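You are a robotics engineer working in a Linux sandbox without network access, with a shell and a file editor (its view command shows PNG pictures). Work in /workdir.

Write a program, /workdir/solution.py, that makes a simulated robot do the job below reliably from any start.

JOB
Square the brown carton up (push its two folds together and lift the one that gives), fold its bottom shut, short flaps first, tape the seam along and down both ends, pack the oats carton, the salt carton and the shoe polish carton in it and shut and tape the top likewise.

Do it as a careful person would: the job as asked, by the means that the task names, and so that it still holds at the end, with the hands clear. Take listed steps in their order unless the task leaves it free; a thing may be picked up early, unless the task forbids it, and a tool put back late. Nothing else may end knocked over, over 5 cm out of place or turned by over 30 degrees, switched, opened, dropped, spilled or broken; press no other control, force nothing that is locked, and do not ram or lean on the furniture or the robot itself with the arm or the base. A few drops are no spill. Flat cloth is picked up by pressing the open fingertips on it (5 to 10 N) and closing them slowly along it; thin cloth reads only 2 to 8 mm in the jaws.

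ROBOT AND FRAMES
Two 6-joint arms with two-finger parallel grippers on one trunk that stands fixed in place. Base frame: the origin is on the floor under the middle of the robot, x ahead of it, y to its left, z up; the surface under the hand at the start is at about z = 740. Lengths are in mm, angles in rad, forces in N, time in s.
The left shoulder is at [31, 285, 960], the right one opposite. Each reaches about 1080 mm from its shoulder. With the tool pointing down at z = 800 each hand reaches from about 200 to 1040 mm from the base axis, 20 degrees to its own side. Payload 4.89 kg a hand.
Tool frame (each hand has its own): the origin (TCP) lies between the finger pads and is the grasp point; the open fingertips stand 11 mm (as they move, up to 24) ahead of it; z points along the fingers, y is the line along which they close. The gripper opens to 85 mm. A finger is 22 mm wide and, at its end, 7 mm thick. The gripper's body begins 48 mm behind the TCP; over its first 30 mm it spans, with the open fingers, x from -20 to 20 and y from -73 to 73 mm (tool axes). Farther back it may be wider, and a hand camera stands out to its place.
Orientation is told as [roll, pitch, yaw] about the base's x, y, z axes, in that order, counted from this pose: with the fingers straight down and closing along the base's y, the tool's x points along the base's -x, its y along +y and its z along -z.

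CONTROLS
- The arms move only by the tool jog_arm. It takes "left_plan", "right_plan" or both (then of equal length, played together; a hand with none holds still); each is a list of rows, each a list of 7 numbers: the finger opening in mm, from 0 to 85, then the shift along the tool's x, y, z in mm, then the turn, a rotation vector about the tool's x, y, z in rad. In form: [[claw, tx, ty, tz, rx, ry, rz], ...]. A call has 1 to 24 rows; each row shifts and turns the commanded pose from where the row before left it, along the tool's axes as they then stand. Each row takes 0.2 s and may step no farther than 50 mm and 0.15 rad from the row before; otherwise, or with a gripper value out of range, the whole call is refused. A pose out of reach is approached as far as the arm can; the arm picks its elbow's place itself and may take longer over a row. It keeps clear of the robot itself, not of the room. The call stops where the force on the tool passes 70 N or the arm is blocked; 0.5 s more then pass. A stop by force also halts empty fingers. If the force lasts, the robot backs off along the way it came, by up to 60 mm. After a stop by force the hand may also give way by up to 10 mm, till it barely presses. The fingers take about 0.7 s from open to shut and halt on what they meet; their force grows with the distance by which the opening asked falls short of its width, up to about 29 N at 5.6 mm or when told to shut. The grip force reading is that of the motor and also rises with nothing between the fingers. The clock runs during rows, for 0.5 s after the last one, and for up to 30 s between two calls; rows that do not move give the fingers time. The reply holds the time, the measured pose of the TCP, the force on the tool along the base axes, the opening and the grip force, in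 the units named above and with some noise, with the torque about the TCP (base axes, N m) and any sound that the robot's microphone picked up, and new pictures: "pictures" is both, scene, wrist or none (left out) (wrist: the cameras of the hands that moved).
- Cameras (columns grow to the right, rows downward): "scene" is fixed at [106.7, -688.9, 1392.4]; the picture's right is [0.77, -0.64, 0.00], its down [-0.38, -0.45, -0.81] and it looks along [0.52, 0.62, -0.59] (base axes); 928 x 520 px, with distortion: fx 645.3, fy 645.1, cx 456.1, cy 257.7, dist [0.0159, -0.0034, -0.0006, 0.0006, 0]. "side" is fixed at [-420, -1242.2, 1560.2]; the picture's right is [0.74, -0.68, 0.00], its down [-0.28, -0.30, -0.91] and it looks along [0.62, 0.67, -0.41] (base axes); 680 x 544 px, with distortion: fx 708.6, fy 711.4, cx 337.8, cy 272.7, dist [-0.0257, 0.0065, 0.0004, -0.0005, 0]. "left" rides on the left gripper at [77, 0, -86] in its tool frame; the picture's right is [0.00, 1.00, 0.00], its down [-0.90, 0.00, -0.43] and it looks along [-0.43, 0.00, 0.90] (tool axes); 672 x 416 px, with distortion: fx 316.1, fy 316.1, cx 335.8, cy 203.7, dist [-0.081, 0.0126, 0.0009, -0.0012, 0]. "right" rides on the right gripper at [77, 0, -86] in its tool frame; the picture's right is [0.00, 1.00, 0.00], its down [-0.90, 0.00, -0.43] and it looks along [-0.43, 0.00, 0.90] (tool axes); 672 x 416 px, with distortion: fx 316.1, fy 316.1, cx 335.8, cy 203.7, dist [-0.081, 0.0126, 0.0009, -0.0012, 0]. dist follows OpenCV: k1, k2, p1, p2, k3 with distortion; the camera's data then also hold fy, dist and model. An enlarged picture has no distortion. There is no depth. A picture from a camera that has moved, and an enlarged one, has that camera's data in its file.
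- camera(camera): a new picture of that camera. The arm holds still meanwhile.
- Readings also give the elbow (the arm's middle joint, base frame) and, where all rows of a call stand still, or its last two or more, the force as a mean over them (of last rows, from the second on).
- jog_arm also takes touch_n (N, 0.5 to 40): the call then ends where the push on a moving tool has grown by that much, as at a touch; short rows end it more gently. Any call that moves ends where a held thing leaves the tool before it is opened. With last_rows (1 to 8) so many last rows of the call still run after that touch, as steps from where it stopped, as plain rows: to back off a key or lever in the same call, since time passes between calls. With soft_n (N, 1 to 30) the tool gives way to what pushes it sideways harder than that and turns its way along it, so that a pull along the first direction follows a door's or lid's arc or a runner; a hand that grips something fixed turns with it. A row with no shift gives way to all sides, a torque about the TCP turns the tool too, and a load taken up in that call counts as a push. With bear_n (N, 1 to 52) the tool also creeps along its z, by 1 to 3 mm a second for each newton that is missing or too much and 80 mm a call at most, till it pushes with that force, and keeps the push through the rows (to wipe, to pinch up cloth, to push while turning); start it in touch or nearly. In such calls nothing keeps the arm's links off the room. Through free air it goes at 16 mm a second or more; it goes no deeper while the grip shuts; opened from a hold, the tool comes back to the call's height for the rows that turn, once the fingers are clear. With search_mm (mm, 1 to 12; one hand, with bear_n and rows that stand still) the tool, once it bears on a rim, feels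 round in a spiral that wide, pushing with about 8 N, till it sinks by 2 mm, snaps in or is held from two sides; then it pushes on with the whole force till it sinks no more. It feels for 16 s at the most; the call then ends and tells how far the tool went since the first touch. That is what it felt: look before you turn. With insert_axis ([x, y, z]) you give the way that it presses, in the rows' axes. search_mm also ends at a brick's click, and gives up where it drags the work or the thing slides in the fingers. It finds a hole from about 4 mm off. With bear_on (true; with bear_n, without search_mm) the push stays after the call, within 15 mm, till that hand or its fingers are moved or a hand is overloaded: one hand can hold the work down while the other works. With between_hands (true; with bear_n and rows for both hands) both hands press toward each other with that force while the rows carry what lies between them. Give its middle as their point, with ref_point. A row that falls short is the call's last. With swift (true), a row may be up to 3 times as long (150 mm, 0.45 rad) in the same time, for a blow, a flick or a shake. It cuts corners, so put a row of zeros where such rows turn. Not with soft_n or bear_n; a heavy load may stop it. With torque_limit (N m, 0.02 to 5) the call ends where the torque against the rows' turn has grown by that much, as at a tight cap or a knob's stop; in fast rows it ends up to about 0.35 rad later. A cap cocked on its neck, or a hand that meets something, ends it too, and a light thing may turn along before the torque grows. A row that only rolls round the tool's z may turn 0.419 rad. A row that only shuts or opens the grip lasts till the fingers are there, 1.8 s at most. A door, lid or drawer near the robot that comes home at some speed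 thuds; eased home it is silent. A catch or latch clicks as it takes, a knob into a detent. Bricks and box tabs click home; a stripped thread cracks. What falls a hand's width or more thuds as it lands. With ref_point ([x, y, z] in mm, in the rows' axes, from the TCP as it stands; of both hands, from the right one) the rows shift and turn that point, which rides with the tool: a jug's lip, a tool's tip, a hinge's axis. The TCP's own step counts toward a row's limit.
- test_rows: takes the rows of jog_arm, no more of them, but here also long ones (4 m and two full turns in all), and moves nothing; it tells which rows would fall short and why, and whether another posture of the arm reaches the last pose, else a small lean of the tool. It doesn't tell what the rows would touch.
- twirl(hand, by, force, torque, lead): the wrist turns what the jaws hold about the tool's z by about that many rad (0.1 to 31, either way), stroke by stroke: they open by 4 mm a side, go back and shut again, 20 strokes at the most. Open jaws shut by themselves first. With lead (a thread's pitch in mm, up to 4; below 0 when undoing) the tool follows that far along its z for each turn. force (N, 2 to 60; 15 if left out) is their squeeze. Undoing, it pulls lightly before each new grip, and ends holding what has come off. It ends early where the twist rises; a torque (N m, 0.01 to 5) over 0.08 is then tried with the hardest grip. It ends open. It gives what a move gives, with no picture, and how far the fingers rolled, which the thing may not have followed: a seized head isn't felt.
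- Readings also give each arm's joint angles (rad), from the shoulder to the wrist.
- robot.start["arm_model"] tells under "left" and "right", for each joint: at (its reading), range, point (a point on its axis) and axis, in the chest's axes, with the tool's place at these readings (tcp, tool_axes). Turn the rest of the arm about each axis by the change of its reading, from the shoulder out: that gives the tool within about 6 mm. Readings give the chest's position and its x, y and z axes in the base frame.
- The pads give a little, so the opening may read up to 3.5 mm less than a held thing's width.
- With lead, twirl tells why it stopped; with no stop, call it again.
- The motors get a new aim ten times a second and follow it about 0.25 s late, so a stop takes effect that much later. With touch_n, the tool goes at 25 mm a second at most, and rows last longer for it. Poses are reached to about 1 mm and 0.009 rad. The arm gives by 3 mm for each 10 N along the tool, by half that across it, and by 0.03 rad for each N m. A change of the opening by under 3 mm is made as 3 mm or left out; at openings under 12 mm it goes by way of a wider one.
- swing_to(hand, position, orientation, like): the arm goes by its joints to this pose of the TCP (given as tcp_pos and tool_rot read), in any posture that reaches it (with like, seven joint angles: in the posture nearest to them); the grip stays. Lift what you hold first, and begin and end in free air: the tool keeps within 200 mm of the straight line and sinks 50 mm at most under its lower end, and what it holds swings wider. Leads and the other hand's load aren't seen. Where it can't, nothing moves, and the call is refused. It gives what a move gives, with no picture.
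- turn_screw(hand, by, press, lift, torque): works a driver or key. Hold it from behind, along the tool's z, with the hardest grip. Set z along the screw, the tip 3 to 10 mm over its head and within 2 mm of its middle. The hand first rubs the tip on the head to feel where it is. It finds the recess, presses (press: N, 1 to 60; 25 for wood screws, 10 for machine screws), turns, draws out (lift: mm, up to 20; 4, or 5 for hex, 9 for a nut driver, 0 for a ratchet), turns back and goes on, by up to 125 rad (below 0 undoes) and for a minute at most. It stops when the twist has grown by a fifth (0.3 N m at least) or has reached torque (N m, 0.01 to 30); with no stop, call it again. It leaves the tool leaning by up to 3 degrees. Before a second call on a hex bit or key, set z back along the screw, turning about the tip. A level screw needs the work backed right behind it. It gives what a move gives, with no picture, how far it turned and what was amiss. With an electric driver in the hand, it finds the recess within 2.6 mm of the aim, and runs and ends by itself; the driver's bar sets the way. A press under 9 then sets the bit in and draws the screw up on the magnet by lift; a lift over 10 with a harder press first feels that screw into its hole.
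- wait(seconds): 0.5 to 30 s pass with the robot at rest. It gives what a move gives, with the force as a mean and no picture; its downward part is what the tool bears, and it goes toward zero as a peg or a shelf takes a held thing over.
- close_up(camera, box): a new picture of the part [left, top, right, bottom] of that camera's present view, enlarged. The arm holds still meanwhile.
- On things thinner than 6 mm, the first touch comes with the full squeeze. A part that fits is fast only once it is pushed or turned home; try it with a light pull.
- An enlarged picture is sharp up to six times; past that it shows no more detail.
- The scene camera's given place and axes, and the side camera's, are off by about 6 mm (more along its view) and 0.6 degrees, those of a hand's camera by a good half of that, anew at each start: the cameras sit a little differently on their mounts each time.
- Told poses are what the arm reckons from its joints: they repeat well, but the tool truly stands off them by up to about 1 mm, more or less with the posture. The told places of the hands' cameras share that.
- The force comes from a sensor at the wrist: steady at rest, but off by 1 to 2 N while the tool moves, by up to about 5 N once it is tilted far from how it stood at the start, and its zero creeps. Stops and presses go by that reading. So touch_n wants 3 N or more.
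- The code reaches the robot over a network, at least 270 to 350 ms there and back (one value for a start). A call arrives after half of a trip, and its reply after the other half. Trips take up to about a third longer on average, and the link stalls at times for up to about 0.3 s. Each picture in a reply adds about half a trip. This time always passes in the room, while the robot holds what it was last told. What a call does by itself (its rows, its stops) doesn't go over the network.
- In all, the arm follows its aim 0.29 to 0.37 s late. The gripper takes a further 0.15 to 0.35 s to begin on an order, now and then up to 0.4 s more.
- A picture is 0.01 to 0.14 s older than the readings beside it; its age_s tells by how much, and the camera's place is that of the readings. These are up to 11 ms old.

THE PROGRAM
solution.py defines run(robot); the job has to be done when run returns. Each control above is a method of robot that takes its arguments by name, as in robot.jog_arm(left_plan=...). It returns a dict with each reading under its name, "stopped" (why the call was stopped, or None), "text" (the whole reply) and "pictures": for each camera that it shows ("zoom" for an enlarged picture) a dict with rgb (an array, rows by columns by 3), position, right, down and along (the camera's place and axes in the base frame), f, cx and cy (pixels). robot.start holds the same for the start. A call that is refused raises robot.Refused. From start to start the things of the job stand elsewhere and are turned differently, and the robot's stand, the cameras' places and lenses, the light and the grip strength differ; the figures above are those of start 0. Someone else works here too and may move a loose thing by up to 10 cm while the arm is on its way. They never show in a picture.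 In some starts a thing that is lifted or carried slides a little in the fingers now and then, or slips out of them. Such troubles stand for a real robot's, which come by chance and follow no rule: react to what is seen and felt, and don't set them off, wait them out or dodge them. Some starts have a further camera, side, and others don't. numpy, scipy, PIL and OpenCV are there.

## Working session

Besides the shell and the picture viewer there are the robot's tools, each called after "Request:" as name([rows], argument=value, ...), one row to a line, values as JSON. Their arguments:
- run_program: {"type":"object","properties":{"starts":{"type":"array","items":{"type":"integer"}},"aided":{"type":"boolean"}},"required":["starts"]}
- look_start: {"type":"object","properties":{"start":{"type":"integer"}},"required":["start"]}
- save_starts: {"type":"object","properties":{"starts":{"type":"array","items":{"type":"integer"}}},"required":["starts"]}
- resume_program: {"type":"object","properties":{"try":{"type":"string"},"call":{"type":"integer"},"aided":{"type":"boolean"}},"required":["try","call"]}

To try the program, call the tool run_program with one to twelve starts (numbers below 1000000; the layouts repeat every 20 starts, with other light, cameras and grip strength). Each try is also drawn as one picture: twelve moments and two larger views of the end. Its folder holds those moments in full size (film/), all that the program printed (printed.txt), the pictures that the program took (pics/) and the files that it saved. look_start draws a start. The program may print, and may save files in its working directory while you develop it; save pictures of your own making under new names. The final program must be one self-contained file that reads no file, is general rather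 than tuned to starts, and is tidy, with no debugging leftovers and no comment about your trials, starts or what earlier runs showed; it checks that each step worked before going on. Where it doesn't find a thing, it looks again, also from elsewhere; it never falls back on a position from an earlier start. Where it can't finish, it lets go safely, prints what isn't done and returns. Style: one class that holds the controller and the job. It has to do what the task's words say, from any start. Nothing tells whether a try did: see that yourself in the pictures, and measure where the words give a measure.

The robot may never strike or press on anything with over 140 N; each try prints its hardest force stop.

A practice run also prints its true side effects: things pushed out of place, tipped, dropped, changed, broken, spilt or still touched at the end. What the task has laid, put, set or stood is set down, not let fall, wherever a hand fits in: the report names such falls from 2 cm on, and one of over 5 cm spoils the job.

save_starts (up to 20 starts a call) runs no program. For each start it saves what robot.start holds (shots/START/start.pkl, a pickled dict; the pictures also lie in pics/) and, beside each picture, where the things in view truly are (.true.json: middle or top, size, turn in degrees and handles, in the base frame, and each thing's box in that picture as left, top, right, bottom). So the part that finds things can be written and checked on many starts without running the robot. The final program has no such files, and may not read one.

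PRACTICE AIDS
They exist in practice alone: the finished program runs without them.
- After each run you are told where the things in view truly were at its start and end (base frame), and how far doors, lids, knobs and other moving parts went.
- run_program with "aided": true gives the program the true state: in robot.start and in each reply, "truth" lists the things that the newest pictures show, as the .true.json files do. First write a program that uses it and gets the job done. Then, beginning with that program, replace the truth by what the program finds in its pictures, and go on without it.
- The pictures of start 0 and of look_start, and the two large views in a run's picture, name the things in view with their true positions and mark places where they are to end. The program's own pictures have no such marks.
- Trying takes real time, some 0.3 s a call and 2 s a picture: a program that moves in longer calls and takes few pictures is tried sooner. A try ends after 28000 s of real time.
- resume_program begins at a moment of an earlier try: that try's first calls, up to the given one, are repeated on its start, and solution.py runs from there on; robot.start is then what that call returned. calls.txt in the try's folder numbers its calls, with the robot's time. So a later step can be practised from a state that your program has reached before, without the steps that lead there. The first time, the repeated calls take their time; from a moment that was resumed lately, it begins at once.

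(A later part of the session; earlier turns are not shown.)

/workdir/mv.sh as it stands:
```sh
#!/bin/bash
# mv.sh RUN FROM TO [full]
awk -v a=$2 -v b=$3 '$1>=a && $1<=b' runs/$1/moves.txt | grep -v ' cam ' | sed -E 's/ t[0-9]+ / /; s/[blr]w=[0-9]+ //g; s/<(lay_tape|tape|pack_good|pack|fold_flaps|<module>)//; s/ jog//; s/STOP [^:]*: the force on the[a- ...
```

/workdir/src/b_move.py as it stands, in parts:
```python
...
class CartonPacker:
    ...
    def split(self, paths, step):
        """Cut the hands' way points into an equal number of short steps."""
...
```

Request:
run_program(starts=[150,151,152,153,154,155,156,157,158,159], aided=true)

```text
start 150: the program ran to its end; ended at 1053 s after 401 calls; force stops 0; side effects: none; picture: runs/080_start150/film.png
truly, at the start (base frame, mm): brown carton middle [486.0, -155.0, 742.0], turned -87.0 degrees; oats carton middle [675.0, 183.0, 760.0], turned -1.0 degrees; brown carton inside top [441.0, -158.0, 828.0], turned -87.0 degrees; salt carton middle [546.0, 59.0, 758.0], turned -14.0 degrees; shoe polish carton middle [420.0, 172.0, 755.0], turned -84.0 degrees; brown carton right top flap middle [586.0, -356.0, 745.0], turned to -0.0 degrees (shut 90.0, open 0.0); brown carton back top flap middle [588.0, -320.0, 752.0], turned to 0.0 degrees (shut 90.0, open 0.0); red tape gun middle [624.0, -565.0, 769.0], turned 29.0 degrees; brown carton right wall middle [496.0, -360.0, 745.0], turned to 2.0 degrees (shut 90.0, open 0.0); brown carton back wall middle [494.0, -325.0, 752.0], turned to 178.0 degrees (shut 90.0, open 0.0); seven tile middle [610.0, 410.0, 777.0], turned -90.0 degrees; eight tile middle [540.0, 410.0, 777.0], turned -90.0 degrees; brown carton right bottom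 flap middle [406.0, -365.0, 745.0], turned to -0.0 degrees (shut 90.0, open 0.0); brown carton back bottom flap middle [401.0, -330.0, 752.0], turned to 0.0 degrees (shut 90.0, open 0.0); six tile middle [610.0, 460.0, 777.0], turned -90.0 degrees; three tile middle [540.0, 460.0, 777.0], turned -90.0 degrees
truly, at the end (base frame, mm): brown carton middle [636.0, -117.0, 792.0], turned -46.0 degrees; oats carton middle [517.0, -121.0, 767.0], turned -143.0 degrees; brown carton inside top [574.0, -178.0, 748.0], turned -46.0 degrees; salt carton middle [623.0, -251.0, 765.0], turned -135.0 degrees; shoe polish carton middle [563.0, -194.0, 758.0], turned 45.0 degrees; brown carton left top flap middle [519.0, -122.0, 839.0], turned to 89.8 degrees (shut 90.0, open 0.0); brown carton left wall middle [489.0, -91.0, 792.0], turned to 89.8 degrees (shut 90.0, open 0.0); brown carton right top flap middle [629.0, -234.0, 839.0], turned to 89.8 degrees (shut 90.0, open 0.0); brown carton right wall middle [660.0, -265.0, 792.0], turned to 89.8 degrees (shut 90.0, open 0.0); brown carton front top flap middle [605.0, -147.0, 843.0], turned to 90.1 degrees (shut 90.0, open 0.0); brown carton back top flap middle [543.0, -209.0, 843.0], turned to 89.7 degrees (shut 90.0, open 0.0); brown carton left bottom flap middle [519.0, -122.0, 745.0], turned to 89.7 degrees (shut 90.0, open 0.0); brown carton back wall middle [513.0, -239.0, 792.0], turned to 90.2 degrees (shut 90.0, open 0.0); red tape gun middle [628.0, -567.0, 769.0], turned 29.0 degrees; brown carton front bottom flap middle [605.0, -147.0, 742.0], turned to 90.0 degrees (shut 90.0, open 0.0); brown carton back bottom flap middle [543.0, -209.0, 742.0], turned to 90.0 degrees (shut 90.0, open 0.0)
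truly, parts that move: brown carton right top flap turns from 90 (shut) to 0 (open) degrees: -0 at the start, -0 to 98.2 on the way, 89.8 at the end; brown carton back top flap turns from 90 (shut) to 0 (open) degrees: 0 at the start, -0.3 to 90.3 on the way, 89.7 at the end; brown carton right wall turns from 90 (shut) to 0 (open) degrees: 2 at the start, 2 to 129.1 on the way, 89.8 at the end; brown carton back wall turns from 90 (shut) to 0 (open) degrees: 178 at the start, 50.9 to 178 on the way, 90.2 at the end; brown carton right bottom flap turns from 90 (shut) to 0 (open) degrees: -0 at the start, -0 to 99.6 on the way, 89.7 at the end; brown carton back bottom flap turns from 90 (shut) to 0 (open) degrees: 0 at the start, 0 to 90.3 on the way, 90 at the end; brown carton left bottom flap turns from 90 (shut) to 0 (open) degrees: 0 at the start, 0 to 96.3 on the way, 89.7 at the end; brown carton front bottom flap turns from 90 (shut) to 0 (open) degrees: 0 at the start, -0.4 to 90.3 on the way, 90 at the end
9; 35; 51; 77; 156; 182; 289; 315; 401;

start 151: the program ran to its end; ended at 1020 s after 376 calls; force stops 0; side effects: none; picture: runs/080_start151/film.png
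truly, at the start (base frame, mm): brown carton middle [651.0, 4.0, 742.0], turned -99.0 degrees; oats carton middle [809.0, 238.0, 760.0], turned -31.0 degrees; brown carton inside top [607.0, 11.0, 828.0], turned -99.0 degrees; salt carton middle [456.0, 143.0, 758.0], turned 148.0 degrees; shoe polish carton middle [577.0, 305.0, 755.0], turned -152.0 degrees; brown carton back bottom flap middle [532.0, -149.0, 752.0], turned to 0.0 degrees (shut 90.0, open 0.0); brown carton right bottom flap middle [531.0, -185.0, 745.0], turned to -0.0 degrees (shut 90.0, open 0.0); brown carton back wall middle [625.0, -164.0, 752.0], turned to 178.0 degrees (shut 90.0, open 0.0); brown carton back top flap middle [718.0, -178.0, 752.0], turned to 0.0 degrees (shut 90.0, open 0.0); brown carton front bottom flap middle [558.0, 18.0, 742.0], turned to 0.0 degrees (shut 90.0, open 0.0); brown carton left bottom flap middle [567.0, 53.0, 749.0], turned to 0.0 degrees (shut 90.0, open 0.0); eight tile middle [590.0, 510.0, 777.0], turned -90.0 degrees; brown carton left wall middle [656.0, 39.0, 749.0], turned to 2.0 degrees (shut 90.0, open 0.0); seven tile middle [660.0, 510.0, 777.0], turned -90.0 degrees; three tile middle [590.0, 560.0, 777.0], turned -90.0 degrees; brown carton front top flap middle [744.0, -10.0, 742.0], turned to 0.0 degrees (shut 90.0, open 0.0)
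truly, at the end (base frame, mm): brown carton middle [665.0, -95.0, 792.0], turned -45.0 degrees; oats carton middle [552.0, -97.0, 767.0], turned -149.0 degrees; brown carton inside top [603.0, -156.0, 748.0], turned -45.0 degrees; salt carton middle [652.0, -228.0, 765.0], turned 45.0 degrees; shoe polish carton middle [594.0, -171.0, 758.0], turned 46.0 degrees; brown carton left top flap middle [548.0, -100.0, 839.0], turned to 89.8 degrees (shut 90.0, open 0.0); brown carton left wall middle [518.0, -70.0, 792.0], turned to 89.8 degrees (shut 90.0, open 0.0); brown carton right top flap middle [659.0, -212.0, 839.0], turned to 89.8 degrees (shut 90.0, open 0.0); brown carton right wall middle [689.0, -243.0, 792.0], turned to 89.8 degrees (shut 90.0, open 0.0); brown carton front top flap middle [634.0, -125.0, 843.0], turned to 90.0 degrees (shut 90.0, open 0.0); brown carton back top flap middle [573.0, -187.0, 843.0], turned to 89.7 degrees (shut 90.0, open 0.0); red tape gun middle [664.0, -432.0, 769.0], turned -1.0 degrees; brown carton left bottom flap middle [548.0, -100.0, 745.0], turned to 89.7 degrees (shut 90.0, open 0.0); brown carton back wall middle [542.0, -217.0, 792.0], turned to 90.2 degrees (shut 90.0, open 0.0); brown carton right bottom flap middle [659.0, -212.0, 745.0], turned to 89.7 degrees (shut 90.0, open 0.0); brown carton front bottom flap middle [634.0, -125.0, 742.0], turned to 90.0 degrees (shut 90.0, open 0.0)
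truly, parts that move: brown carton back bottom flap turns from 90 (shut) to 0 (open) degrees: 0 at the start, 0 to 90.3 on the way, 90 at the end; brown carton right bottom flap turns from 90 (shut) to 0 (open) degrees: -0 at the start, -0 to 97.1 on the way, 89.7 at the end; brown carton back wall turns from 90 (shut) to 0 (open) degrees: 178 at the start, 50.8 to 178 on the way, 90.2 at the end; brown carton back top flap turns from 90 (shut) to 0 (open) degrees: 0 at the start, -0.4 to 90.3 on the way, 89.7 at the end; brown carton front bottom flap turns from 90 (shut) to 0 (open) degrees: 0 at the start, -0.6 to 90.3 on the way, 90 at the end; brown carton left bottom flap turns from 90 (shut) to 0 (open) degrees: 0 at the start, 0 to 97.4 on the way, 89.7 at the end; brown carton left wall turns from 90 (shut) to 0 (open) degrees: 2 at the start, 2 to 129.2 on the way, 89.8 at the end; brown carton front top flap turns from 90 (shut) to 0 (open) degrees: 0 at the start, -0.6 to 90.3 on the way, 90 at the end
9; 28; 44; 70; 150; 176; 272; 298; 376;

start 152: the program ran to its end; ended at 1036 s after 387 calls; force stops 0; side effects: none; picture: runs/080_start152/film.png
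truly, at the start (base frame, mm): brown carton middle [595.0, -130.0, 742.0], turned -90.0 degrees; oats carton middle [731.0, 108.0, 760.0], turned -9.0 degrees; brown carton inside top [550.0, -130.0, 828.0], turned -90.0 degrees; salt carton middle [596.0, 176.0, 758.0], turned 69.0 degrees; shoe polish carton middle [440.0, 84.0, 755.0], turned -153.0 degrees; eight tile middle [590.0, 410.0, 777.0], turned -90.0 degrees; seven tile middle [660.0, 410.0, 777.0], turned -90.0 degrees; three tile middle [590.0, 460.0, 777.0], turned -90.0 degrees; brown carton right top flap middle [685.0, -335.0, 745.0], turned to -0.0 degrees (shut 90.0, open 0.0); brown carton back top flap middle [689.0, -300.0, 752.0], turned to 0.0 degrees (shut 90.0, open 0.0); six tile middle [660.0, 460.0, 777.0], turned -90.0 degrees; brown carton right wall middle [595.0, -335.0, 745.0], turned to 2.0 degrees (shut 90.0, open 0.0); red tape gun middle [619.0, -571.0, 769.0], turned 10.0 degrees; brown carton back wall middle [595.0, -300.0, 752.0], turned to 178.0 degrees (shut 90.0, open 0.0); zero tile middle [590.0, 510.0, 777.0], turned -90.0 degrees; five tile middle [660.0, 510.0, 777.0], turned -90.0 degrees
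truly, at the end (base frame, mm): brown carton middle [666.0, -116.0, 792.0], turned -45.0 degrees; oats carton middle [547.0, -119.0, 767.0], turned -145.0 degrees; brown carton inside top [605.0, -177.0, 748.0], turned -45.0 degrees; salt carton middle [651.0, -248.0, 765.0], turned -135.0 degrees; shoe polish carton middle [593.0, -193.0, 758.0], turned 46.0 degrees; brown carton left top flap middle [549.0, -121.0, 839.0], turned to 89.8 degrees (shut 90.0, open 0.0); brown carton left wall middle [519.0, -91.0, 792.0], turned to 89.8 degrees (shut 90.0, open 0.0); brown carton right top flap middle [660.0, -233.0, 839.0], turned to 89.8 degrees (shut 90.0, open 0.0); brown carton right wall middle [691.0, -264.0, 792.0], turned to 89.8 degrees (shut 90.0, open 0.0); brown carton front top flap middle [636.0, -146.0, 843.0], turned to 90.0 degrees (shut 90.0, open 0.0); brown carton back top flap middle [574.0, -208.0, 843.0], turned to 89.8 degrees (shut 90.0, open 0.0); brown carton left bottom flap middle [549.0, -121.0, 745.0], turned to 89.7 degrees (shut 90.0, open 0.0); brown carton back wall middle [543.0, -238.0, 792.0], turned to 90.2 degrees (shut 90.0, open 0.0); brown carton right bottom flap middle [660.0, -233.0, 745.0], turned to 89.7 degrees (shut 90.0, open 0.0); brown carton front bottom flap middle [636.0, -146.0, 742.0], turned to 90.0 degrees (shut 90.0, open 0.0); brown carton back bottom flap middle [574.0, -208.0, 742.0], turned to 90.0 degrees (shut 90.0, open 0.0)
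truly, parts that move: brown carton right top flap turns from 90 (shut) to 0 (open) degrees: -0 at the start, -0 to 97.8 on the way, 89.8 at the end; brown carton back top flap turns from 90 (shut) to 0 (open) degrees: 0 at the start, -0.3 to 90.3 on the way, 89.8 at the end; brown carton right wall turns from 90 (shut) to 0 (open) degrees: 2 at the start, 2 to 128.5 on the way, 89.8 at the end; brown carton back wall turns from 90 (shut) to 0 (open) degrees: 178 at the start, 51.5 to 178 on the way, 90.2 at the end; brown carton left bottom flap turns from 90 (shut) to 0 (open) degrees: 0 at the start, 0 to 96.8 on the way, 89.7 at the end; brown carton back bottom flap turns from 90 (shut) to 0 (open) degrees: 0 at the start, 0 to 90.3 on the way, 90 at the end; brown carton right bottom flap turns from 90 (shut) to 0 (open) degrees: -0 at the start, -0 to 97.6 on the way, 89.7 at the end; brown carton front bottom flap turns from 90 (shut) to 0 (open) degrees: 0 at the start, -0.6 to 90.3 on the way, 90 at the end
9; 28; 44; 70; 156; 182; 279; 305; 387;

start 153: the program ran to its end; ended at 1031 s after 388 calls; force stops 0; side effects: none; picture: runs/080_start153/film.png
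truly, at the start (base frame, mm): brown carton middle [696.0, -116.0, 742.0], turned -101.0 degrees; oats carton middle [725.0, 64.0, 760.0], turned 171.0 degrees; brown carton inside top [652.0, -108.0, 828.0], turned -101.0 degrees; salt carton middle [657.0, 202.0, 758.0], turned 77.0 degrees; shoe polish carton middle [877.0, 122.0, 755.0], turned -116.0 degrees; eight tile middle [690.0, 410.0, 777.0], turned -90.0 degrees; brown carton back bottom flap middle [572.0, -265.0, 752.0], turned to 0.0 degrees (shut 90.0, open 0.0); seven tile middle [760.0, 410.0, 777.0], turned -90.0 degrees; brown carton right bottom flap middle [570.0, -301.0, 745.0], turned to -0.0 degrees (shut 90.0, open 0.0); brown carton front bottom flap middle [603.0, -98.0, 742.0], turned to 0.0 degrees (shut 90.0, open 0.0); three tile middle [690.0, 460.0, 777.0], turned -90.0 degrees; brown carton back wall middle [664.0, -283.0, 752.0], turned to 178.0 degrees (shut 90.0, open 0.0); brown carton left bottom flap middle [614.0, -65.0, 749.0], turned to 0.0 degrees (shut 90.0, open 0.0); brown carton right wall middle [658.0, -317.0, 745.0], turned to 2.0 degrees (shut 90.0, open 0.0); six tile middle [760.0, 460.0, 777.0], turned -90.0 degrees; brown carton left wall middle [702.0, -81.0, 749.0], turned to 2.0 degrees (shut 90.0, open 0.0)
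truly, at the end (base frame, mm): brown carton middle [713.0, -119.0, 792.0], turned -45.0 degrees; oats carton middle [592.0, -124.0, 767.0], turned 36.0 degrees; brown carton inside top [651.0, -180.0, 748.0], turned -45.0 degrees; salt carton middle [698.0, -251.0, 765.0], turned -135.0 degrees; shoe polish carton middle [638.0, -194.0, 758.0], turned 45.0 degrees; brown carton left top flap middle [596.0, -124.0, 839.0], turned to 89.8 degrees (shut 90.0, open 0.0); brown carton left wall middle [565.0, -94.0, 792.0], turned to 89.8 degrees (shut 90.0, open 0.0); brown carton right top flap middle [707.0, -236.0, 839.0], turned to 89.8 degrees (shut 90.0, open 0.0); brown carton right wall middle [738.0, -266.0, 792.0], turned to 89.8 degrees (shut 90.0, open 0.0); brown carton front top flap middle [682.0, -149.0, 843.0], turned to 90.1 degrees (shut 90.0, open 0.0); brown carton back top flap middle [621.0, -211.0, 843.0], turned to 89.8 degrees (shut 90.0, open 0.0); brown carton left bottom flap middle [596.0, -124.0, 745.0], turned to 89.7 degrees (shut 90.0, open 0.0); brown carton back wall middle [590.0, -242.0, 792.0], turned to 90.2 degrees (shut 90.0, open 0.0); brown carton right bottom flap middle [707.0, -236.0, 745.0], turned to 89.7 degrees (shut 90.0, open 0.0); brown carton front bottom flap middle [682.0, -149.0, 742.0], turned to 90.0 degrees (shut 90.0, open 0.0); brown carton back bottom flap middle [621.0, -211.0, 742.0], turned to 90.0 degrees (shut 90.0, open 0.0)
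truly, parts that move: brown carton back bottom flap turns from 90 (shut) to 0 (open) degrees: 0 at the start, 0 to 90.3 on the way, 90 at the end; brown carton right bottom flap turns from 90 (shut) to 0 (open) degrees: -0 at the start, -0 to 97.2 on the way, 89.7 at the end; brown carton front bottom flap turns from 90 (shut) to 0 (open) degrees: 0 at the start, -0.6 to 90.3 on the way, 90 at the end; brown carton back wall turns from 90 (shut) to 0 (open) degrees: 178 at the start, 50.8 to 178 on the way, 90.2 at the end; brown carton left bottom flap turns from 90 (shut) to 0 (open) degrees: 0 at the start, 0 to 99.7 on the way, 89.7 at the end; brown carton right wall turns from 90 (shut) to 0 (open) degrees: 2 at the start, 2 to 129.2 on the way, 89.8 at the end; brown carton left wall turns from 90 (shut) to 0 (open) degrees: 2 at the start, 2 to 129.2 on the way, 89.8 at the end; brown carton left top flap turns from 90 (shut) to 0 (open) degrees: 0 at the start, 0 to 99.4 on the way, 89.8 at the end
9; 35; 51; 77; 163; 189; 286; 312; 388;

start 154: the program ran to its end; ended at 995 s after 383 calls; force stops 0; side effects: none; picture: runs/080_start154/film.png
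truly, at the start (base frame, mm): brown carton middle [695.0, -230.0, 742.0], turned -90.0 degrees; oats carton middle [876.0, 49.0, 760.0], turned 110.0 degrees; brown carton inside top [650.0, -230.0, 828.0], turned -90.0 degrees; salt carton middle [696.0, -22.0, 758.0], turned -160.0 degrees; shoe polish carton middle [571.0, 102.0, 755.0], turned 140.0 degrees; brown carton back bottom flap middle [601.0, -400.0, 752.0], turned to 0.0 degrees (shut 90.0, open 0.0); brown carton right bottom flap middle [605.0, -435.0, 745.0], turned to -0.0 degrees (shut 90.0, open 0.0); brown carton back wall middle [695.0, -400.0, 752.0], turned to 178.0 degrees (shut 90.0, open 0.0); brown carton right wall middle [695.0, -435.0, 745.0], turned to 2.0 degrees (shut 90.0, open 0.0); brown carton front bottom flap middle [601.0, -230.0, 742.0], turned to 0.0 degrees (shut 90.0, open 0.0); eight tile middle [690.0, 310.0, 777.0], turned -90.0 degrees; brown carton left bottom flap middle [605.0, -195.0, 749.0], turned to 0.0 degrees (shut 90.0, open 0.0); brown carton back top flap middle [789.0, -400.0, 752.0], turned to 0.0 degrees (shut 90.0, open 0.0); brown carton right top flap middle [785.0, -435.0, 745.0], turned to -0.0 degrees (shut 90.0, open 0.0); brown carton left wall middle [695.0, -195.0, 749.0], turned to 2.0 degrees (shut 90.0, open 0.0); three tile middle [690.0, 360.0, 777.0], turned -90.0 degrees
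truly, at the end (base frame, mm): brown carton middle [683.0, -176.0, 792.0], turned -45.0 degrees; oats carton middle [568.0, -178.0, 767.0], turned 33.0 degrees; brown carton inside top [621.0, -237.0, 748.0], turned -45.0 degrees; salt carton middle [662.0, -314.0, 765.0], turned 36.0 degrees; shoe polish carton middle [609.0, -250.0, 758.0], turned -134.0 degrees; brown carton left top flap middle [566.0, -181.0, 839.0], turned to 89.8 degrees (shut 90.0, open 0.0); brown carton left wall middle [535.0, -151.0, 792.0], turned to 89.9 degrees (shut 90.0, open 0.0); brown carton right top flap middle [677.0, -293.0, 839.0], turned to 89.8 degrees (shut 90.0, open 0.0); brown carton right wall middle [707.0, -323.0, 792.0], turned to 89.9 degrees (shut 90.0, open 0.0); brown carton back top flap middle [591.0, -268.0, 843.0], turned to 89.8 degrees (shut 90.0, open 0.0); brown carton front top flap middle [652.0, -206.0, 843.0], turned to 90.1 degrees (shut 90.0, open 0.0); brown carton left bottom flap middle [566.0, -181.0, 745.0], turned to 89.7 degrees (shut 90.0, open 0.0); brown carton back wall middle [560.0, -298.0, 792.0], turned to 90.1 degrees (shut 90.0, open 0.0); brown carton right bottom flap middle [677.0, -293.0, 745.0], turned to 89.7 degrees (shut 90.0, open 0.0); brown carton back bottom flap middle [591.0, -268.0, 742.0], turned to 90.0 degrees (shut 90.0, open 0.0); brown carton front bottom flap middle [652.0, -206.0, 742.0], turned to 90.0 degrees (shut 90.0, open 0.0)
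truly, parts that move: brown carton back bottom flap turns from 90 (shut) to 0 (open) degrees: 0 at the start, 0 to 90.3 on the way, 90 at the end; brown carton right bottom flap turns from 90 (shut) to 0 (open) degrees: -0 at the start, -0 to 96.4 on the way, 89.7 at the end; brown carton back wall turns from 90 (shut) to 0 (open) degrees: 178 at the start, 50.8 to 178 on the way, 90.1 at the end; brown carton right wall turns from 90 (shut) to 0 (open) degrees: 2 at the start, 2 to 129.2 on the way, 89.9 at the end; brown carton front bottom flap turns from 90 (shut) to 0 (open) degrees: 0 at the start, -0.5 to 90.3 on the way, 90 at the end; brown carton left bottom flap turns from 90 (shut) to 0 (open) degrees: 0 at the start, 0 to 96.6 on the way, 89.7 at the end; brown carton back top flap turns from 90 (shut) to 0 (open) degrees: 0 at the start, -0.2 to 90.3 on the way, 89.8 at the end; brown carton right top flap turns from 90 (shut) to 0 (open) degrees: -0 at the start, -0 to 97.8 on the way, 89.8 at the end
9; 28; 44; 70; 150; 176; 274; 300; 383;

start 155: the program ran to its end; ended at 1017 s after 386 calls; force stops 0; side effects: none; picture: runs/080_start155/film.png
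truly, at the start (base frame, mm): brown carton middle [720.0, -241.0, 742.0], turned -102.0 degrees; oats carton middle [786.0, 69.0, 760.0], turned 71.0 degrees; brown carton inside top [677.0, -231.0, 828.0], turned -102.0 degrees; salt carton middle [654.0, 87.0, 758.0], turned -80.0 degrees; shoe polish carton middle [624.0, -34.0, 755.0], turned 119.0 degrees; eight tile middle [690.0, 310.0, 777.0], turned -90.0 degrees; brown carton back bottom flap middle [592.0, -386.0, 752.0], turned to 0.0 degrees (shut 90.0, open 0.0); brown carton right bottom flap middle [588.0, -422.0, 745.0], turned to -0.0 degrees (shut 90.0, open 0.0); seven tile middle [760.0, 310.0, 777.0], turned -90.0 degrees; three tile middle [690.0, 360.0, 777.0], turned -90.0 degrees; six tile middle [760.0, 360.0, 777.0], turned -90.0 degrees; brown carton back wall middle [684.0, -407.0, 752.0], turned to 178.0 degrees (shut 90.0, open 0.0); zero tile middle [690.0, 410.0, 777.0], turned -90.0 degrees; five tile middle [760.0, 410.0, 777.0], turned -90.0 degrees; brown carton front bottom flap middle [628.0, -220.0, 742.0], turned to 0.0 degrees (shut 90.0, open 0.0); brown carton left bottom flap middle [640.0, -187.0, 749.0], turned to 0.0 degrees (shut 90.0, open 0.0)
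truly, at the end (base frame, mm): brown carton middle [685.0, -207.0, 792.0], turned -45.0 degrees; oats carton middle [568.0, -209.0, 767.0], turned -145.0 degrees; brown carton inside top [623.0, -268.0, 748.0], turned -45.0 degrees; salt carton middle [674.0, -339.0, 765.0], turned 46.0 degrees; shoe polish carton middle [613.0, -281.0, 758.0], turned 46.0 degrees; brown carton left top flap middle [568.0, -212.0, 839.0], turned to 89.8 degrees (shut 90.0, open 0.0); brown carton left wall middle [537.0, -182.0, 792.0], turned to 89.8 degrees (shut 90.0, open 0.0); brown carton right top flap middle [679.0, -324.0, 839.0], turned to 89.8 degrees (shut 90.0, open 0.0); brown carton right wall middle [709.0, -355.0, 792.0], turned to 89.8 degrees (shut 90.0, open 0.0); brown carton front top flap middle [654.0, -237.0, 843.0], turned to 90.1 degrees (shut 90.0, open 0.0); brown carton back top flap middle [593.0, -299.0, 843.0], turned to 89.7 degrees (shut 90.0, open 0.0); brown carton left bottom flap middle [568.0, -212.0, 745.0], turned to 89.7 degrees (shut 90.0, open 0.0); brown carton back wall middle [562.0, -329.0, 792.0], turned to 90.2 degrees (shut 90.0, open 0.0); brown carton right bottom flap middle [679.0, -324.0, 745.0], turned to 89.7 degrees (shut 90.0, open 0.0); red tape gun middle [811.0, -630.0, 769.0], turned 7.0 degrees; brown carton front bottom flap middle [654.0, -237.0, 742.0], turned to 90.0 degrees (shut 90.0, open 0.0)
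truly, parts that move: brown carton back bottom flap turns from 90 (shut) to 0 (open) degrees: 0 at the start, 0 to 90.3 on the way, 90 at the end; brown carton right bottom flap turns from 90 (shut) to 0 (open) degrees: -0 at the start, -0 to 96.8 on the way, 89.7 at the end; brown carton back wall turns from 90 (shut) to 0 (open) degrees: 178 at the start, 51 to 178 on the way, 90.2 at the end; brown carton front bottom flap turns from 90 (shut) to 0 (open) degrees: 0 at the start, -0.8 to 90.3 on the way, 90 at the end; brown carton left bottom flap turns from 90 (shut) to 0 (open) degrees: 0 at the start, 0 to 98 on the way, 89.7 at the end; brown carton right wall turns from 90 (shut) to 0 (open) degrees: 2 at the start, 2 to 129 on the way, 89.8 at the end; brown carton left wall turns from 90 (shut) to 0 (open) degrees: 2 at the start, 2 to 129 on the way, 89.8 at the end; brown carton left top flap turns from 90 (shut) to 0 (open) degrees: 0 at the start, 0 to 96.9 on the way, 89.8 at the end
9; 28; 44; 70; 152; 178; 276; 302; 386;

start 156: the program ran to its end; ended at 1120 s after 442 calls; force stops 0; side effects: none; picture: runs/080_start156/film.png
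truly, at the start (base frame, mm): brown carton middle [595.0, -80.0, 742.0], turned -90.0 degrees; oats carton middle [726.0, 234.0, 760.0], turned 36.0 degrees; brown carton inside top [550.0, -80.0, 828.0], turned -90.0 degrees; salt carton middle [579.0, 126.0, 758.0], turned 102.0 degrees; shoe polish carton middle [460.0, 166.0, 755.0], turned 34.0 degrees; brown carton back bottom flap middle [501.0, -250.0, 752.0], turned to 0.0 degrees (shut 90.0, open 0.0); eight tile middle [590.0, 460.0, 777.0], turned -90.0 degrees; brown carton right bottom flap middle [505.0, -285.0, 745.0], turned to -0.0 degrees (shut 90.0, open 0.0); brown carton back wall middle [595.0, -250.0, 752.0], turned to 178.0 degrees (shut 90.0, open 0.0); brown carton right wall middle [595.0, -285.0, 745.0], turned to 2.0 degrees (shut 90.0, open 0.0); seven tile middle [660.0, 460.0, 777.0], turned -90.0 degrees; brown carton front bottom flap middle [501.0, -80.0, 742.0], turned to 0.0 degrees (shut 90.0, open 0.0); three tile middle [590.0, 510.0, 777.0], turned -90.0 degrees; brown carton back top flap middle [689.0, -250.0, 752.0], turned to 0.0 degrees (shut 90.0, open 0.0); brown carton left bottom flap middle [505.0, -45.0, 749.0], turned to 0.0 degrees (shut 90.0, open 0.0); brown carton right top flap middle [685.0, -285.0, 745.0], turned to -0.0 degrees (shut 90.0, open 0.0)
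truly, at the end (base frame, mm): brown carton middle [664.0, -116.0, 792.0], turned -44.0 degrees; oats carton middle [547.0, -121.0, 767.0], turned -145.0 degrees; brown carton inside top [604.0, -179.0, 748.0], turned -44.0 degrees; salt carton middle [649.0, -253.0, 765.0], turned 39.0 degrees; shoe polish carton middle [592.0, -193.0, 758.0], turned -134.0 degrees; brown carton left top flap middle [547.0, -124.0, 839.0], turned to 89.8 degrees (shut 90.0, open 0.0); brown carton right top flap middle [661.0, -233.0, 839.0], turned to 89.8 degrees (shut 90.0, open 0.0); brown carton left wall middle [516.0, -94.0, 792.0], turned to 90.0 degrees (shut 90.0, open 0.0); brown carton right wall middle [692.0, -263.0, 792.0], turned to 90.0 degrees (shut 90.0, open 0.0); brown carton front top flap middle [634.0, -147.0, 843.0], turned to 90.1 degrees (shut 90.0, open 0.0); brown carton back top flap middle [573.0, -210.0, 843.0], turned to 89.7 degrees (shut 90.0, open 0.0); brown carton left bottom flap middle [547.0, -124.0, 745.0], turned to 89.7 degrees (shut 90.0, open 0.0); brown carton right bottom flap middle [661.0, -233.0, 745.0], turned to 89.7 degrees (shut 90.0, open 0.0); red tape gun middle [627.0, -518.0, 769.0], turned 11.0 degrees; brown carton back wall middle [544.0, -241.0, 792.0], turned to 90.0 degrees (shut 90.0, open 0.0); brown carton front bottom flap middle [634.0, -147.0, 742.0], turned to 90.0 degrees (shut 90.0, open 0.0)
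truly, parts that move: brown carton back bottom flap turns from 90 (shut) to 0 (open) degrees: 0 at the start, 0 to 90.3 on the way, 90 at the end; brown carton right bottom flap turns from 90 (shut) to 0 (open) degrees: -0 at the start, -0 to 97.2 on the way, 89.7 at the end; brown carton back wall turns from 90 (shut) to 0 (open) degrees: 178 at the start, 50.7 to 178 on the way, 90 at the end; brown carton right wall turns from 90 (shut) to 0 (open) degrees: 2 at the start, 2 to 129.3 on the way, 90 at the end; brown carton front bottom flap turns from 90 (shut) to 0 (open) degrees: 0 at the start, -0.7 to 90.3 on the way, 90 at the end; brown carton back top flap turns from 90 (shut) to 0 (open) degrees: 0 at the start, -0.3 to 90.3 on the way, 89.7 at the end; brown carton left bottom flap turns from 90 (shut) to 0 (open) degrees: 0 at the start, 0 to 98.2 on the way, 89.7 at the end; brown carton right top flap turns from 90 (shut) to 0 (open) degrees: -0 at the start, -0 to 97.7 on the way, 89.8 at the end
9; 35; 51; 77; 172; 198; [215 travel<set_good_in: a held thing left the fingers] [237 travel<set_good_in: a held thing left the fingers] 339; 365; 442;

start 157: the program ran to its end; ended at 1022 s after 394 calls; force stops 0; side effects: none; picture: runs/080_start157/film.png
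truly, at the start (base frame, mm): brown carton middle [595.0, -130.0, 742.0], turned -90.0 degrees; oats carton middle [748.0, 124.0, 760.0], turned 119.0 degrees; brown carton inside top [550.0, -130.0, 828.0], turned -90.0 degrees; salt carton middle [582.0, 66.0, 758.0], turned -98.0 degrees; shoe polish carton middle [565.0, 206.0, 755.0], turned -81.0 degrees; eight tile middle [590.0, 410.0, 777.0], turned -90.0 degrees; seven tile middle [660.0, 410.0, 777.0], turned -90.0 degrees; brown carton back wall middle [595.0, -300.0, 752.0], turned to 178.0 degrees (shut 90.0, open 0.0); brown carton right wall middle [595.0, -335.0, 745.0], turned to 2.0 degrees (shut 90.0, open 0.0); brown carton back top flap middle [689.0, -300.0, 752.0], turned to 0.0 degrees (shut 90.0, open 0.0); brown carton right top flap middle [685.0, -335.0, 745.0], turned to -0.0 degrees (shut 90.0, open 0.0); brown carton back bottom flap middle [501.0, -300.0, 752.0], turned to 0.0 degrees (shut 90.0, open 0.0); brown carton right bottom flap middle [505.0, -335.0, 745.0], turned to -0.0 degrees (shut 90.0, open 0.0); three tile middle [590.0, 460.0, 777.0], turned -90.0 degrees; six tile middle [660.0, 460.0, 777.0], turned -90.0 degrees; red tape gun middle [619.0, -571.0, 769.0], turned 10.0 degrees
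truly, at the end (base frame, mm): brown carton middle [666.0, -118.0, 792.0], turned -46.0 degrees; oats carton middle [545.0, -122.0, 767.0], turned 37.0 degrees; brown carton inside top [603.0, -178.0, 748.0], turned -46.0 degrees; salt carton middle [651.0, -251.0, 765.0], turned -136.0 degrees; shoe polish carton middle [591.0, -192.0, 758.0], turned 45.0 degrees; brown carton left top flap middle [549.0, -122.0, 839.0], turned to 89.8 degrees (shut 90.0, open 0.0); brown carton left wall middle [518.0, -91.0, 792.0], turned to 89.8 degrees (shut 90.0, open 0.0); brown carton right top flap middle [658.0, -235.0, 839.0], turned to 89.8 degrees (shut 90.0, open 0.0); brown carton right wall middle [689.0, -266.0, 792.0], turned to 89.8 degrees (shut 90.0, open 0.0); brown carton back top flap middle [572.0, -209.0, 843.0], turned to 89.7 degrees (shut 90.0, open 0.0); brown carton front top flap middle [635.0, -148.0, 843.0], turned to 90.1 degrees (shut 90.0, open 0.0); brown carton left bottom flap middle [549.0, -122.0, 745.0], turned to 89.7 degrees (shut 90.0, open 0.0); brown carton back wall middle [541.0, -239.0, 792.0], turned to 90.2 degrees (shut 90.0, open 0.0); brown carton right bottom flap middle [658.0, -235.0, 745.0], turned to 89.7 degrees (shut 90.0, open 0.0); red tape gun middle [621.0, -568.0, 769.0], turned 10.0 degrees; brown carton back bottom flap middle [572.0, -209.0, 742.0], turned to 90.0 degrees (shut 90.0, open 0.0)
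truly, parts that move: brown carton back wall turns from 90 (shut) to 0 (open) degrees: 178 at the start, 51.1 to 178 on the way, 90.2 at the end; brown carton right wall turns from 90 (shut) to 0 (open) degrees: 2 at the start, 2 to 128.9 on the way, 89.8 at the end; brown carton back top flap turns from 90 (shut) to 0 (open) degrees: 0 at the start, -0.4 to 90.3 on the way, 89.7 at the end; brown carton right top flap turns from 90 (shut) to 0 (open) degrees: -0 at the start, -0 to 97.9 on the way, 89.8 at the end; brown carton back bottom flap turns from 90 (shut) to 0 (open) degrees: 0 at the start, 0 to 90.3 on the way, 90 at the end; brown carton right bottom flap turns from 90 (shut) to 0 (open) degrees: -0 at the start, -0 to 97.4 on the way, 89.7 at the end; brown carton left bottom flap turns from 90 (shut) to 0 (open) degrees: 0 at the start, 0 to 96.1 on the way, 89.7 at the end; brown carton front bottom flap turns from 90 (shut) to 0 (open) degrees: 0 at the start, -0.5 to 90.3 on the way, 90 at the end
9; 35; 51; 77; 159; 185; 282; 308; 394;

start 158: the program ran to its end; ended at 1044 s after 393 calls; force stops 0; side effects: none; picture: runs/080_start158/film.png
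truly, at the start (base frame, mm): brown carton middle [788.0, -34.0, 742.0], turned -95.0 degrees; oats carton middle [750.0, 269.0, 760.0], turned 102.0 degrees; brown carton inside top [743.0, -30.0, 828.0], turned -95.0 degrees; salt carton middle [613.0, 149.0, 758.0], turned -12.0 degrees; shoe polish carton middle [630.0, 292.0, 755.0], turned 167.0 degrees; brown carton back bottom flap middle [681.0, -196.0, 752.0], turned to 0.0 degrees (shut 90.0, open 0.0); brown carton right bottom flap middle [682.0, -231.0, 745.0], turned to -0.0 degrees (shut 90.0, open 0.0); brown carton back wall middle [774.0, -203.0, 752.0], turned to 178.0 degrees (shut 90.0, open 0.0); brown carton right wall middle [771.0, -238.0, 745.0], turned to 2.0 degrees (shut 90.0, open 0.0); red tape gun middle [745.0, -438.0, 769.0], turned 30.0 degrees; brown carton front bottom flap middle [694.0, -26.0, 742.0], turned to 0.0 degrees (shut 90.0, open 0.0); brown carton back top flap middle [868.0, -211.0, 752.0], turned to 0.0 degrees (shut 90.0, open 0.0); brown carton left bottom flap middle [701.0, 8.0, 749.0], turned to 0.0 degrees (shut 90.0, open 0.0); brown carton left wall middle [790.0, 1.0, 749.0], turned to 2.0 degrees (shut 90.0, open 0.0); eight tile middle [690.0, 510.0, 777.0], turned -90.0 degrees; seven tile middle [760.0, 510.0, 777.0], turned -90.0 degrees
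truly, at the end (base frame, mm): brown carton middle [716.0, -118.0, 792.0], turned -46.0 degrees; oats carton middle [592.0, -122.0, 767.0], turned 40.0 degrees; brown carton inside top [654.0, -179.0, 748.0], turned -46.0 degrees; salt carton middle [699.0, -251.0, 765.0], turned -136.0 degrees; shoe polish carton middle [640.0, -192.0, 758.0], turned 45.0 degrees; brown carton left top flap middle [599.0, -123.0, 839.0], turned to 89.7 degrees (shut 90.0, open 0.0); brown carton left wall middle [568.0, -92.0, 792.0], turned to 89.8 degrees (shut 90.0, open 0.0); brown carton right top flap middle [709.0, -235.0, 839.0], turned to 89.8 degrees (shut 90.0, open 0.0); brown carton right wall middle [739.0, -266.0, 792.0], turned to 89.8 degrees (shut 90.0, open 0.0); brown carton front top flap middle [685.0, -148.0, 843.0], turned to 90.0 degrees (shut 90.0, open 0.0); red tape gun middle [749.0, -444.0, 769.0], turned 31.0 degrees; brown carton back top flap middle [623.0, -209.0, 843.0], turned to 89.8 degrees (shut 90.0, open 0.0); brown carton left bottom flap middle [599.0, -123.0, 745.0], turned to 89.7 degrees (shut 90.0, open 0.0); brown carton right bottom flap middle [709.0, -235.0, 745.0], turned to 89.7 degrees (shut 90.0, open 0.0); brown carton back wall middle [592.0, -240.0, 792.0], turned to 90.2 degrees (shut 90.0, open 0.0); brown carton front bottom flap middle [685.0, -148.0, 742.0], turned to 90.0 degrees (shut 90.0, open 0.0)
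truly, parts that move: brown carton back bottom flap turns from 90 (shut) to 0 (open) degrees: 0 at the start, 0 to 90.3 on the way, 90 at the end; brown carton right bottom flap turns from 90 (shut) to 0 (open) degrees: -0 at the start, -0 to 97.1 on the way, 89.7 at the end; brown carton back wall turns from 90 (shut) to 0 (open) degrees: 178 at the start, 51.6 to 178 on the way, 90.2 at the end; brown carton right wall turns from 90 (shut) to 0 (open) degrees: 2 at the start, 2 to 128.4 on the way, 89.8 at the end; brown carton front bottom flap turns from 90 (shut) to 0 (open) degrees: 0 at the start, -0.5 to 90.3 on the way, 90 at the end; brown carton back top flap turns from 90 (shut) to 0 (open) degrees: 0 at the start, -0.3 to 90.3 on the way, 89.8 at the end; brown carton left bottom flap turns from 90 (shut) to 0 (open) degrees: 0 at the start, 0 to 97.4 on the way, 89.7 at the end; brown carton left wall turns from 90 (shut) to 0 (open) degrees: 2 at the start, 2 to 128.4 on the way, 89.8 at the end
9; 35; 52; 78; 160; 186; 281; 307; 393;

start 159: the program ran to its end; ended at 1042 s after 396 calls; force stops 0; side effects: none; picture: runs/080_start159/film.png
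truly, at the start (base frame, mm): brown carton middle [492.0, -179.0, 742.0], turned -71.0 degrees; oats carton middle [741.0, 93.0, 760.0], turned -122.0 degrees; brown carton inside top [450.0, -194.0, 828.0], turned -71.0 degrees; salt carton middle [520.0, 45.0, 758.0], turned -39.0 degrees; shoe polish carton middle [452.0, 145.0, 755.0], turned -16.0 degrees; brown carton right top flap middle [645.0, -343.0, 745.0], turned to -0.0 degrees (shut 90.0, open 0.0); brown carton back top flap middle [637.0, -309.0, 752.0], turned to 0.0 degrees (shut 90.0, open 0.0); brown carton right wall middle [560.0, -373.0, 745.0], turned to 2.0 degrees (shut 90.0, open 0.0); brown carton back wall middle [548.0, -340.0, 752.0], turned to 178.0 degrees (shut 90.0, open 0.0); leaflet middle [889.0, -267.0, 873.0], turned -98.0 degrees; brown carton right bottom flap middle [475.0, -402.0, 745.0], turned to -0.0 degrees (shut 90.0, open 0.0); brown carton back bottom flap middle [460.0, -371.0, 752.0], turned to 0.0 degrees (shut 90.0, open 0.0); brown carton front top flap middle [581.0, -148.0, 742.0], turned to 0.0 degrees (shut 90.0, open 0.0); brown carton left top flap middle [566.0, -116.0, 749.0], turned to 0.0 degrees (shut 90.0, open 0.0); red tape gun middle [641.0, -662.0, 769.0], turned 8.0 degrees; brown carton left wall middle [481.0, -146.0, 749.0], turned to 2.0 degrees (shut 90.0, open 0.0)
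truly, at the end (base frame, mm): brown carton middle [615.0, -126.0, 792.0], turned -45.0 degrees; oats carton middle [499.0, -127.0, 767.0], turned 35.0 degrees; brown carton inside top [554.0, -187.0, 748.0], turned -45.0 degrees; salt carton middle [595.0, -263.0, 765.0], turned -144.0 degrees; shoe polish carton middle [541.0, -202.0, 758.0], turned -136.0 degrees; brown carton left top flap middle [498.0, -131.0, 839.0], turned to 89.8 degrees (shut 90.0, open 0.0); brown carton left wall middle [468.0, -101.0, 792.0], turned to 89.9 degrees (shut 90.0, open 0.0); brown carton right top flap middle [609.0, -243.0, 839.0], turned to 89.8 degrees (shut 90.0, open 0.0); brown carton right wall middle [640.0, -274.0, 792.0], turned to 89.9 degrees (shut 90.0, open 0.0); brown carton back top flap middle [523.0, -218.0, 843.0], turned to 89.8 degrees (shut 90.0, open 0.0); brown carton front top flap middle [585.0, -156.0, 843.0], turned to 90.1 degrees (shut 90.0, open 0.0); brown carton left bottom flap middle [498.0, -131.0, 745.0], turned to 89.7 degrees (shut 90.0, open 0.0); leaflet middle [889.0, -267.0, 873.0], turned -98.0 degrees; brown carton back wall middle [492.0, -249.0, 792.0], turned to 90.1 degrees (shut 90.0, open 0.0); brown carton front bottom flap middle [585.0, -156.0, 742.0], turned to 90.0 degrees (shut 90.0, open 0.0); brown carton back bottom flap middle [523.0, -218.0, 742.0], turned to 90.0 degrees (shut 90.0, open 0.0)
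truly, parts that move: brown carton right top flap turns from 90 (shut) to 0 (open) degrees: -0 at the start, -0 to 97.2 on the way, 89.8 at the end; brown carton back top flap turns from 90 (shut) to 0 (open) degrees: 0 at the start, -0.3 to 90.3 on the way, 89.8 at the end; brown carton right wall turns from 90 (shut) to 0 (open) degrees: 2 at the start, 2 to 129.1 on the way, 89.9 at the end; brown carton back wall turns from 90 (shut) to 0 (open) degrees: 178 at the start, 50.9 to 178 on the way, 90.1 at the end; brown carton right bottom flap turns from 90 (shut) to 0 (open) degrees: -0 at the start, -0 to 96.2 on the way, 89.7 at the end; brown carton back bottom flap turns from 90 (shut) to 0 (open) degrees: 0 at the start, 0 to 90.3 on the way, 90 at the end; brown carton front top flap turns from 90 (shut) to 0 (open) degrees: 0 at the start, -0.4 to 90.3 on the way, 90.1 at the end; brown carton left top flap turns from 90 (shut) to 0 (open) degrees: 0 at the start, 0 to 98.4 on the way, 89.8 at the end
9; 35; 51; 77; 166; 192; 288; 314; 396;
```

```bash
cd /workdir; rm -rf bak/src_080; cp -r src bak/src_080; cat > endpics.sh <<'E'
#!/bin/bash
# last two hand-camera pictures of each run, cropped on the carton
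python - "$@" <<'P'
import cv2,glob,sys,numpy as np
T=[]
for r in sys.argv[1:]:
    for x in sorted(glob.glob(f'runs/{r}/pics/*.png'))[-2:]:
        t=cv2.resize(cv2.imread(x)[20:290,215:465],None,fx=1.2,fy=1.2,interpolation=cv2.INTER_CUBIC)
        cv2.putText(t,r.split('start')[1],(4,18),0,.6,(0,255,255),2); T.append(t)
n=6 if len(T)>4 else len(T)
while len(T)%n: T.append(T[0]*0)
cv2.imwrite('tmp/m.png',np.vstack([np.hstack(T[i:i+n]) for i in range(0,len(T),n)]))
P
E
./endpics.sh 080_start15{0,1,2,3,4,5,6,7,8,9}; ./mv.sh 080_start156 208 240 | cut -c1-150
```

```text
209 grip<force_at | l[738 243 767] F[0.1 0. -0.6] g71/0 c[601.5 -179.5 792.5] y-45.0 
210 grip<force_at | l[738 243 767] F[0.2 0.4 -0.2] g68/0 c[601.5 -179.5 792.5] y-45.0 
211 grip<force_at | l[738 243 767] F[0.5 0. -0.3] g65/0 c[601.5 -179.5 792.5] y-45.0 
212 grip<force_at | l[738 243 767] F[0.7 0.1 -0.5] g62/0 c[601.5 -179.5 792.5] y-45.0 
213 grip<force_at | l[738 243 767] F[0.4 0.2 -0.5] g59/0 c[601.5 -179.5 792.5] y-45.0 
214 grip<force_at | l[738 243 768] F[0.5 0. 0. ] g53/7 c[601.5 -179.5 792.5] y-45.0 
215 travel<set_good_in | l[738 244 1048] F[0.4 0.4 -1.1] g50/0 STOP row 7 (left hand): the held thing left the tool c[601.5 -179.5 792.5] y-45.0 heard
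216 travel<look | r[447 -336 1157] F[-0.2 0.4 -0.3] g85/0 c[601.5 -179.5 792.5] y-45.0 
217 see upright [605.1 -177.6 793. ] y-44.5 sh90 [0.3 0.3 3.5 -2.8] met 0.96 | c[601.5 -179.5 793. ] y-45.0 
218 travel<look_inside | l[597 -174 1012] F[0.4 0.5 -1.3] g85/0 c[601.5 -179.5 793. ] y-45.0 
219 travel<look_inside | l[591 -192 1009] F[0.3 0.9 -0.4] g85/0 c[601.5 -179.5 793. ] y-45.0 
221 travel<look | r[446 -336 1156] F[0.1 0.3 -0.5] g85/0 c[601.5 -179.5 793. ] y-45.0 
222 see upright [605.6 -178. 793. ] y-44.1 sh89 [0.8 0.1 3.4 -2.5] met 0.94 | c[601.5 -179.5 793. ] y-45.0 
223 travel<look_inside | l[592 -192 1009] F[-0.2 0.3 -0.9] g85/0 c[601.5 -179.5 793. ] y-45.0 
225 travel<look | l[719 264 1029] F[0.6 -0.1 -0.4] g85/0 c[601.5 -179.5 792.5] y-45.0 
227 travel<take_good | l[737 242 893] F[0.5 0.6 -0.2] g74/0 c[601.5 -179.5 792.5] y-45.0 
228 take_good | l[737 242 800] F[0.4 0.1 -0.7] g74/0 c[601.5 -179.5 792.5] y-45.0 
229 take_good | l[737 243 767] F[0.1 0.8 -0.5] g74/0 c[601.5 -179.5 792.5] y-45.0 
231 grip<force_at | l[737 243 767] F[-0.1 1.1 -0.2] g71/0 c[601.5 -179.5 792.5] y-45.0 
232 grip<force_at | l[737 243 767] F[0.1 0.8 -0.5] g68/0 c[601.5 -179.5 792.5] y-45.0 
233 grip<force_at | l[737 243 767] F[0.3 0.8 -0.3] g65/0 c[601.5 -179.5 792.5] y-45.0 
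234 grip<force_at | l[737 243 767] F[0.4 0.9 -0.3] g62/0 c[601.5 -179.5 792.5] y-45.0 
235 grip<force_at | l[737 243 767] F[0.2 1.2 -0.3] g59/0 c[601.5 -179.5 792.5] y-45.0 
236 grip<force_at | l[737 243 768] F[0.7 0.5 0.6] g53/6 c[601.5 -179.5 792.5] y-45.0 
237 travel<set_good_in | l[733 238 1070] F[0.2 0.4 -0.9] g50/0 STOP row 8 (left hand): the held thing left the tool c[601.5 -179.5 792.5] y-45.0 heard
238 travel<look | r[447 -337 1157] F[0. -0.2 -0.2] g85/0 c[601.5 -179.5 792.5] y-45.0 
239 see upright [605.2 -178.2 793. ] y-43.9 sh89 [0.9 0.1 3.4 -2.2] met 0.97 | c[601.5 -179.5 793. ] y-45.0 
240 travel<look_inside | l[597 -175 1013] F[0.4 0.9 -0.5] g85/0 c[601.5 -179.5 793. ] y-45.0 
```

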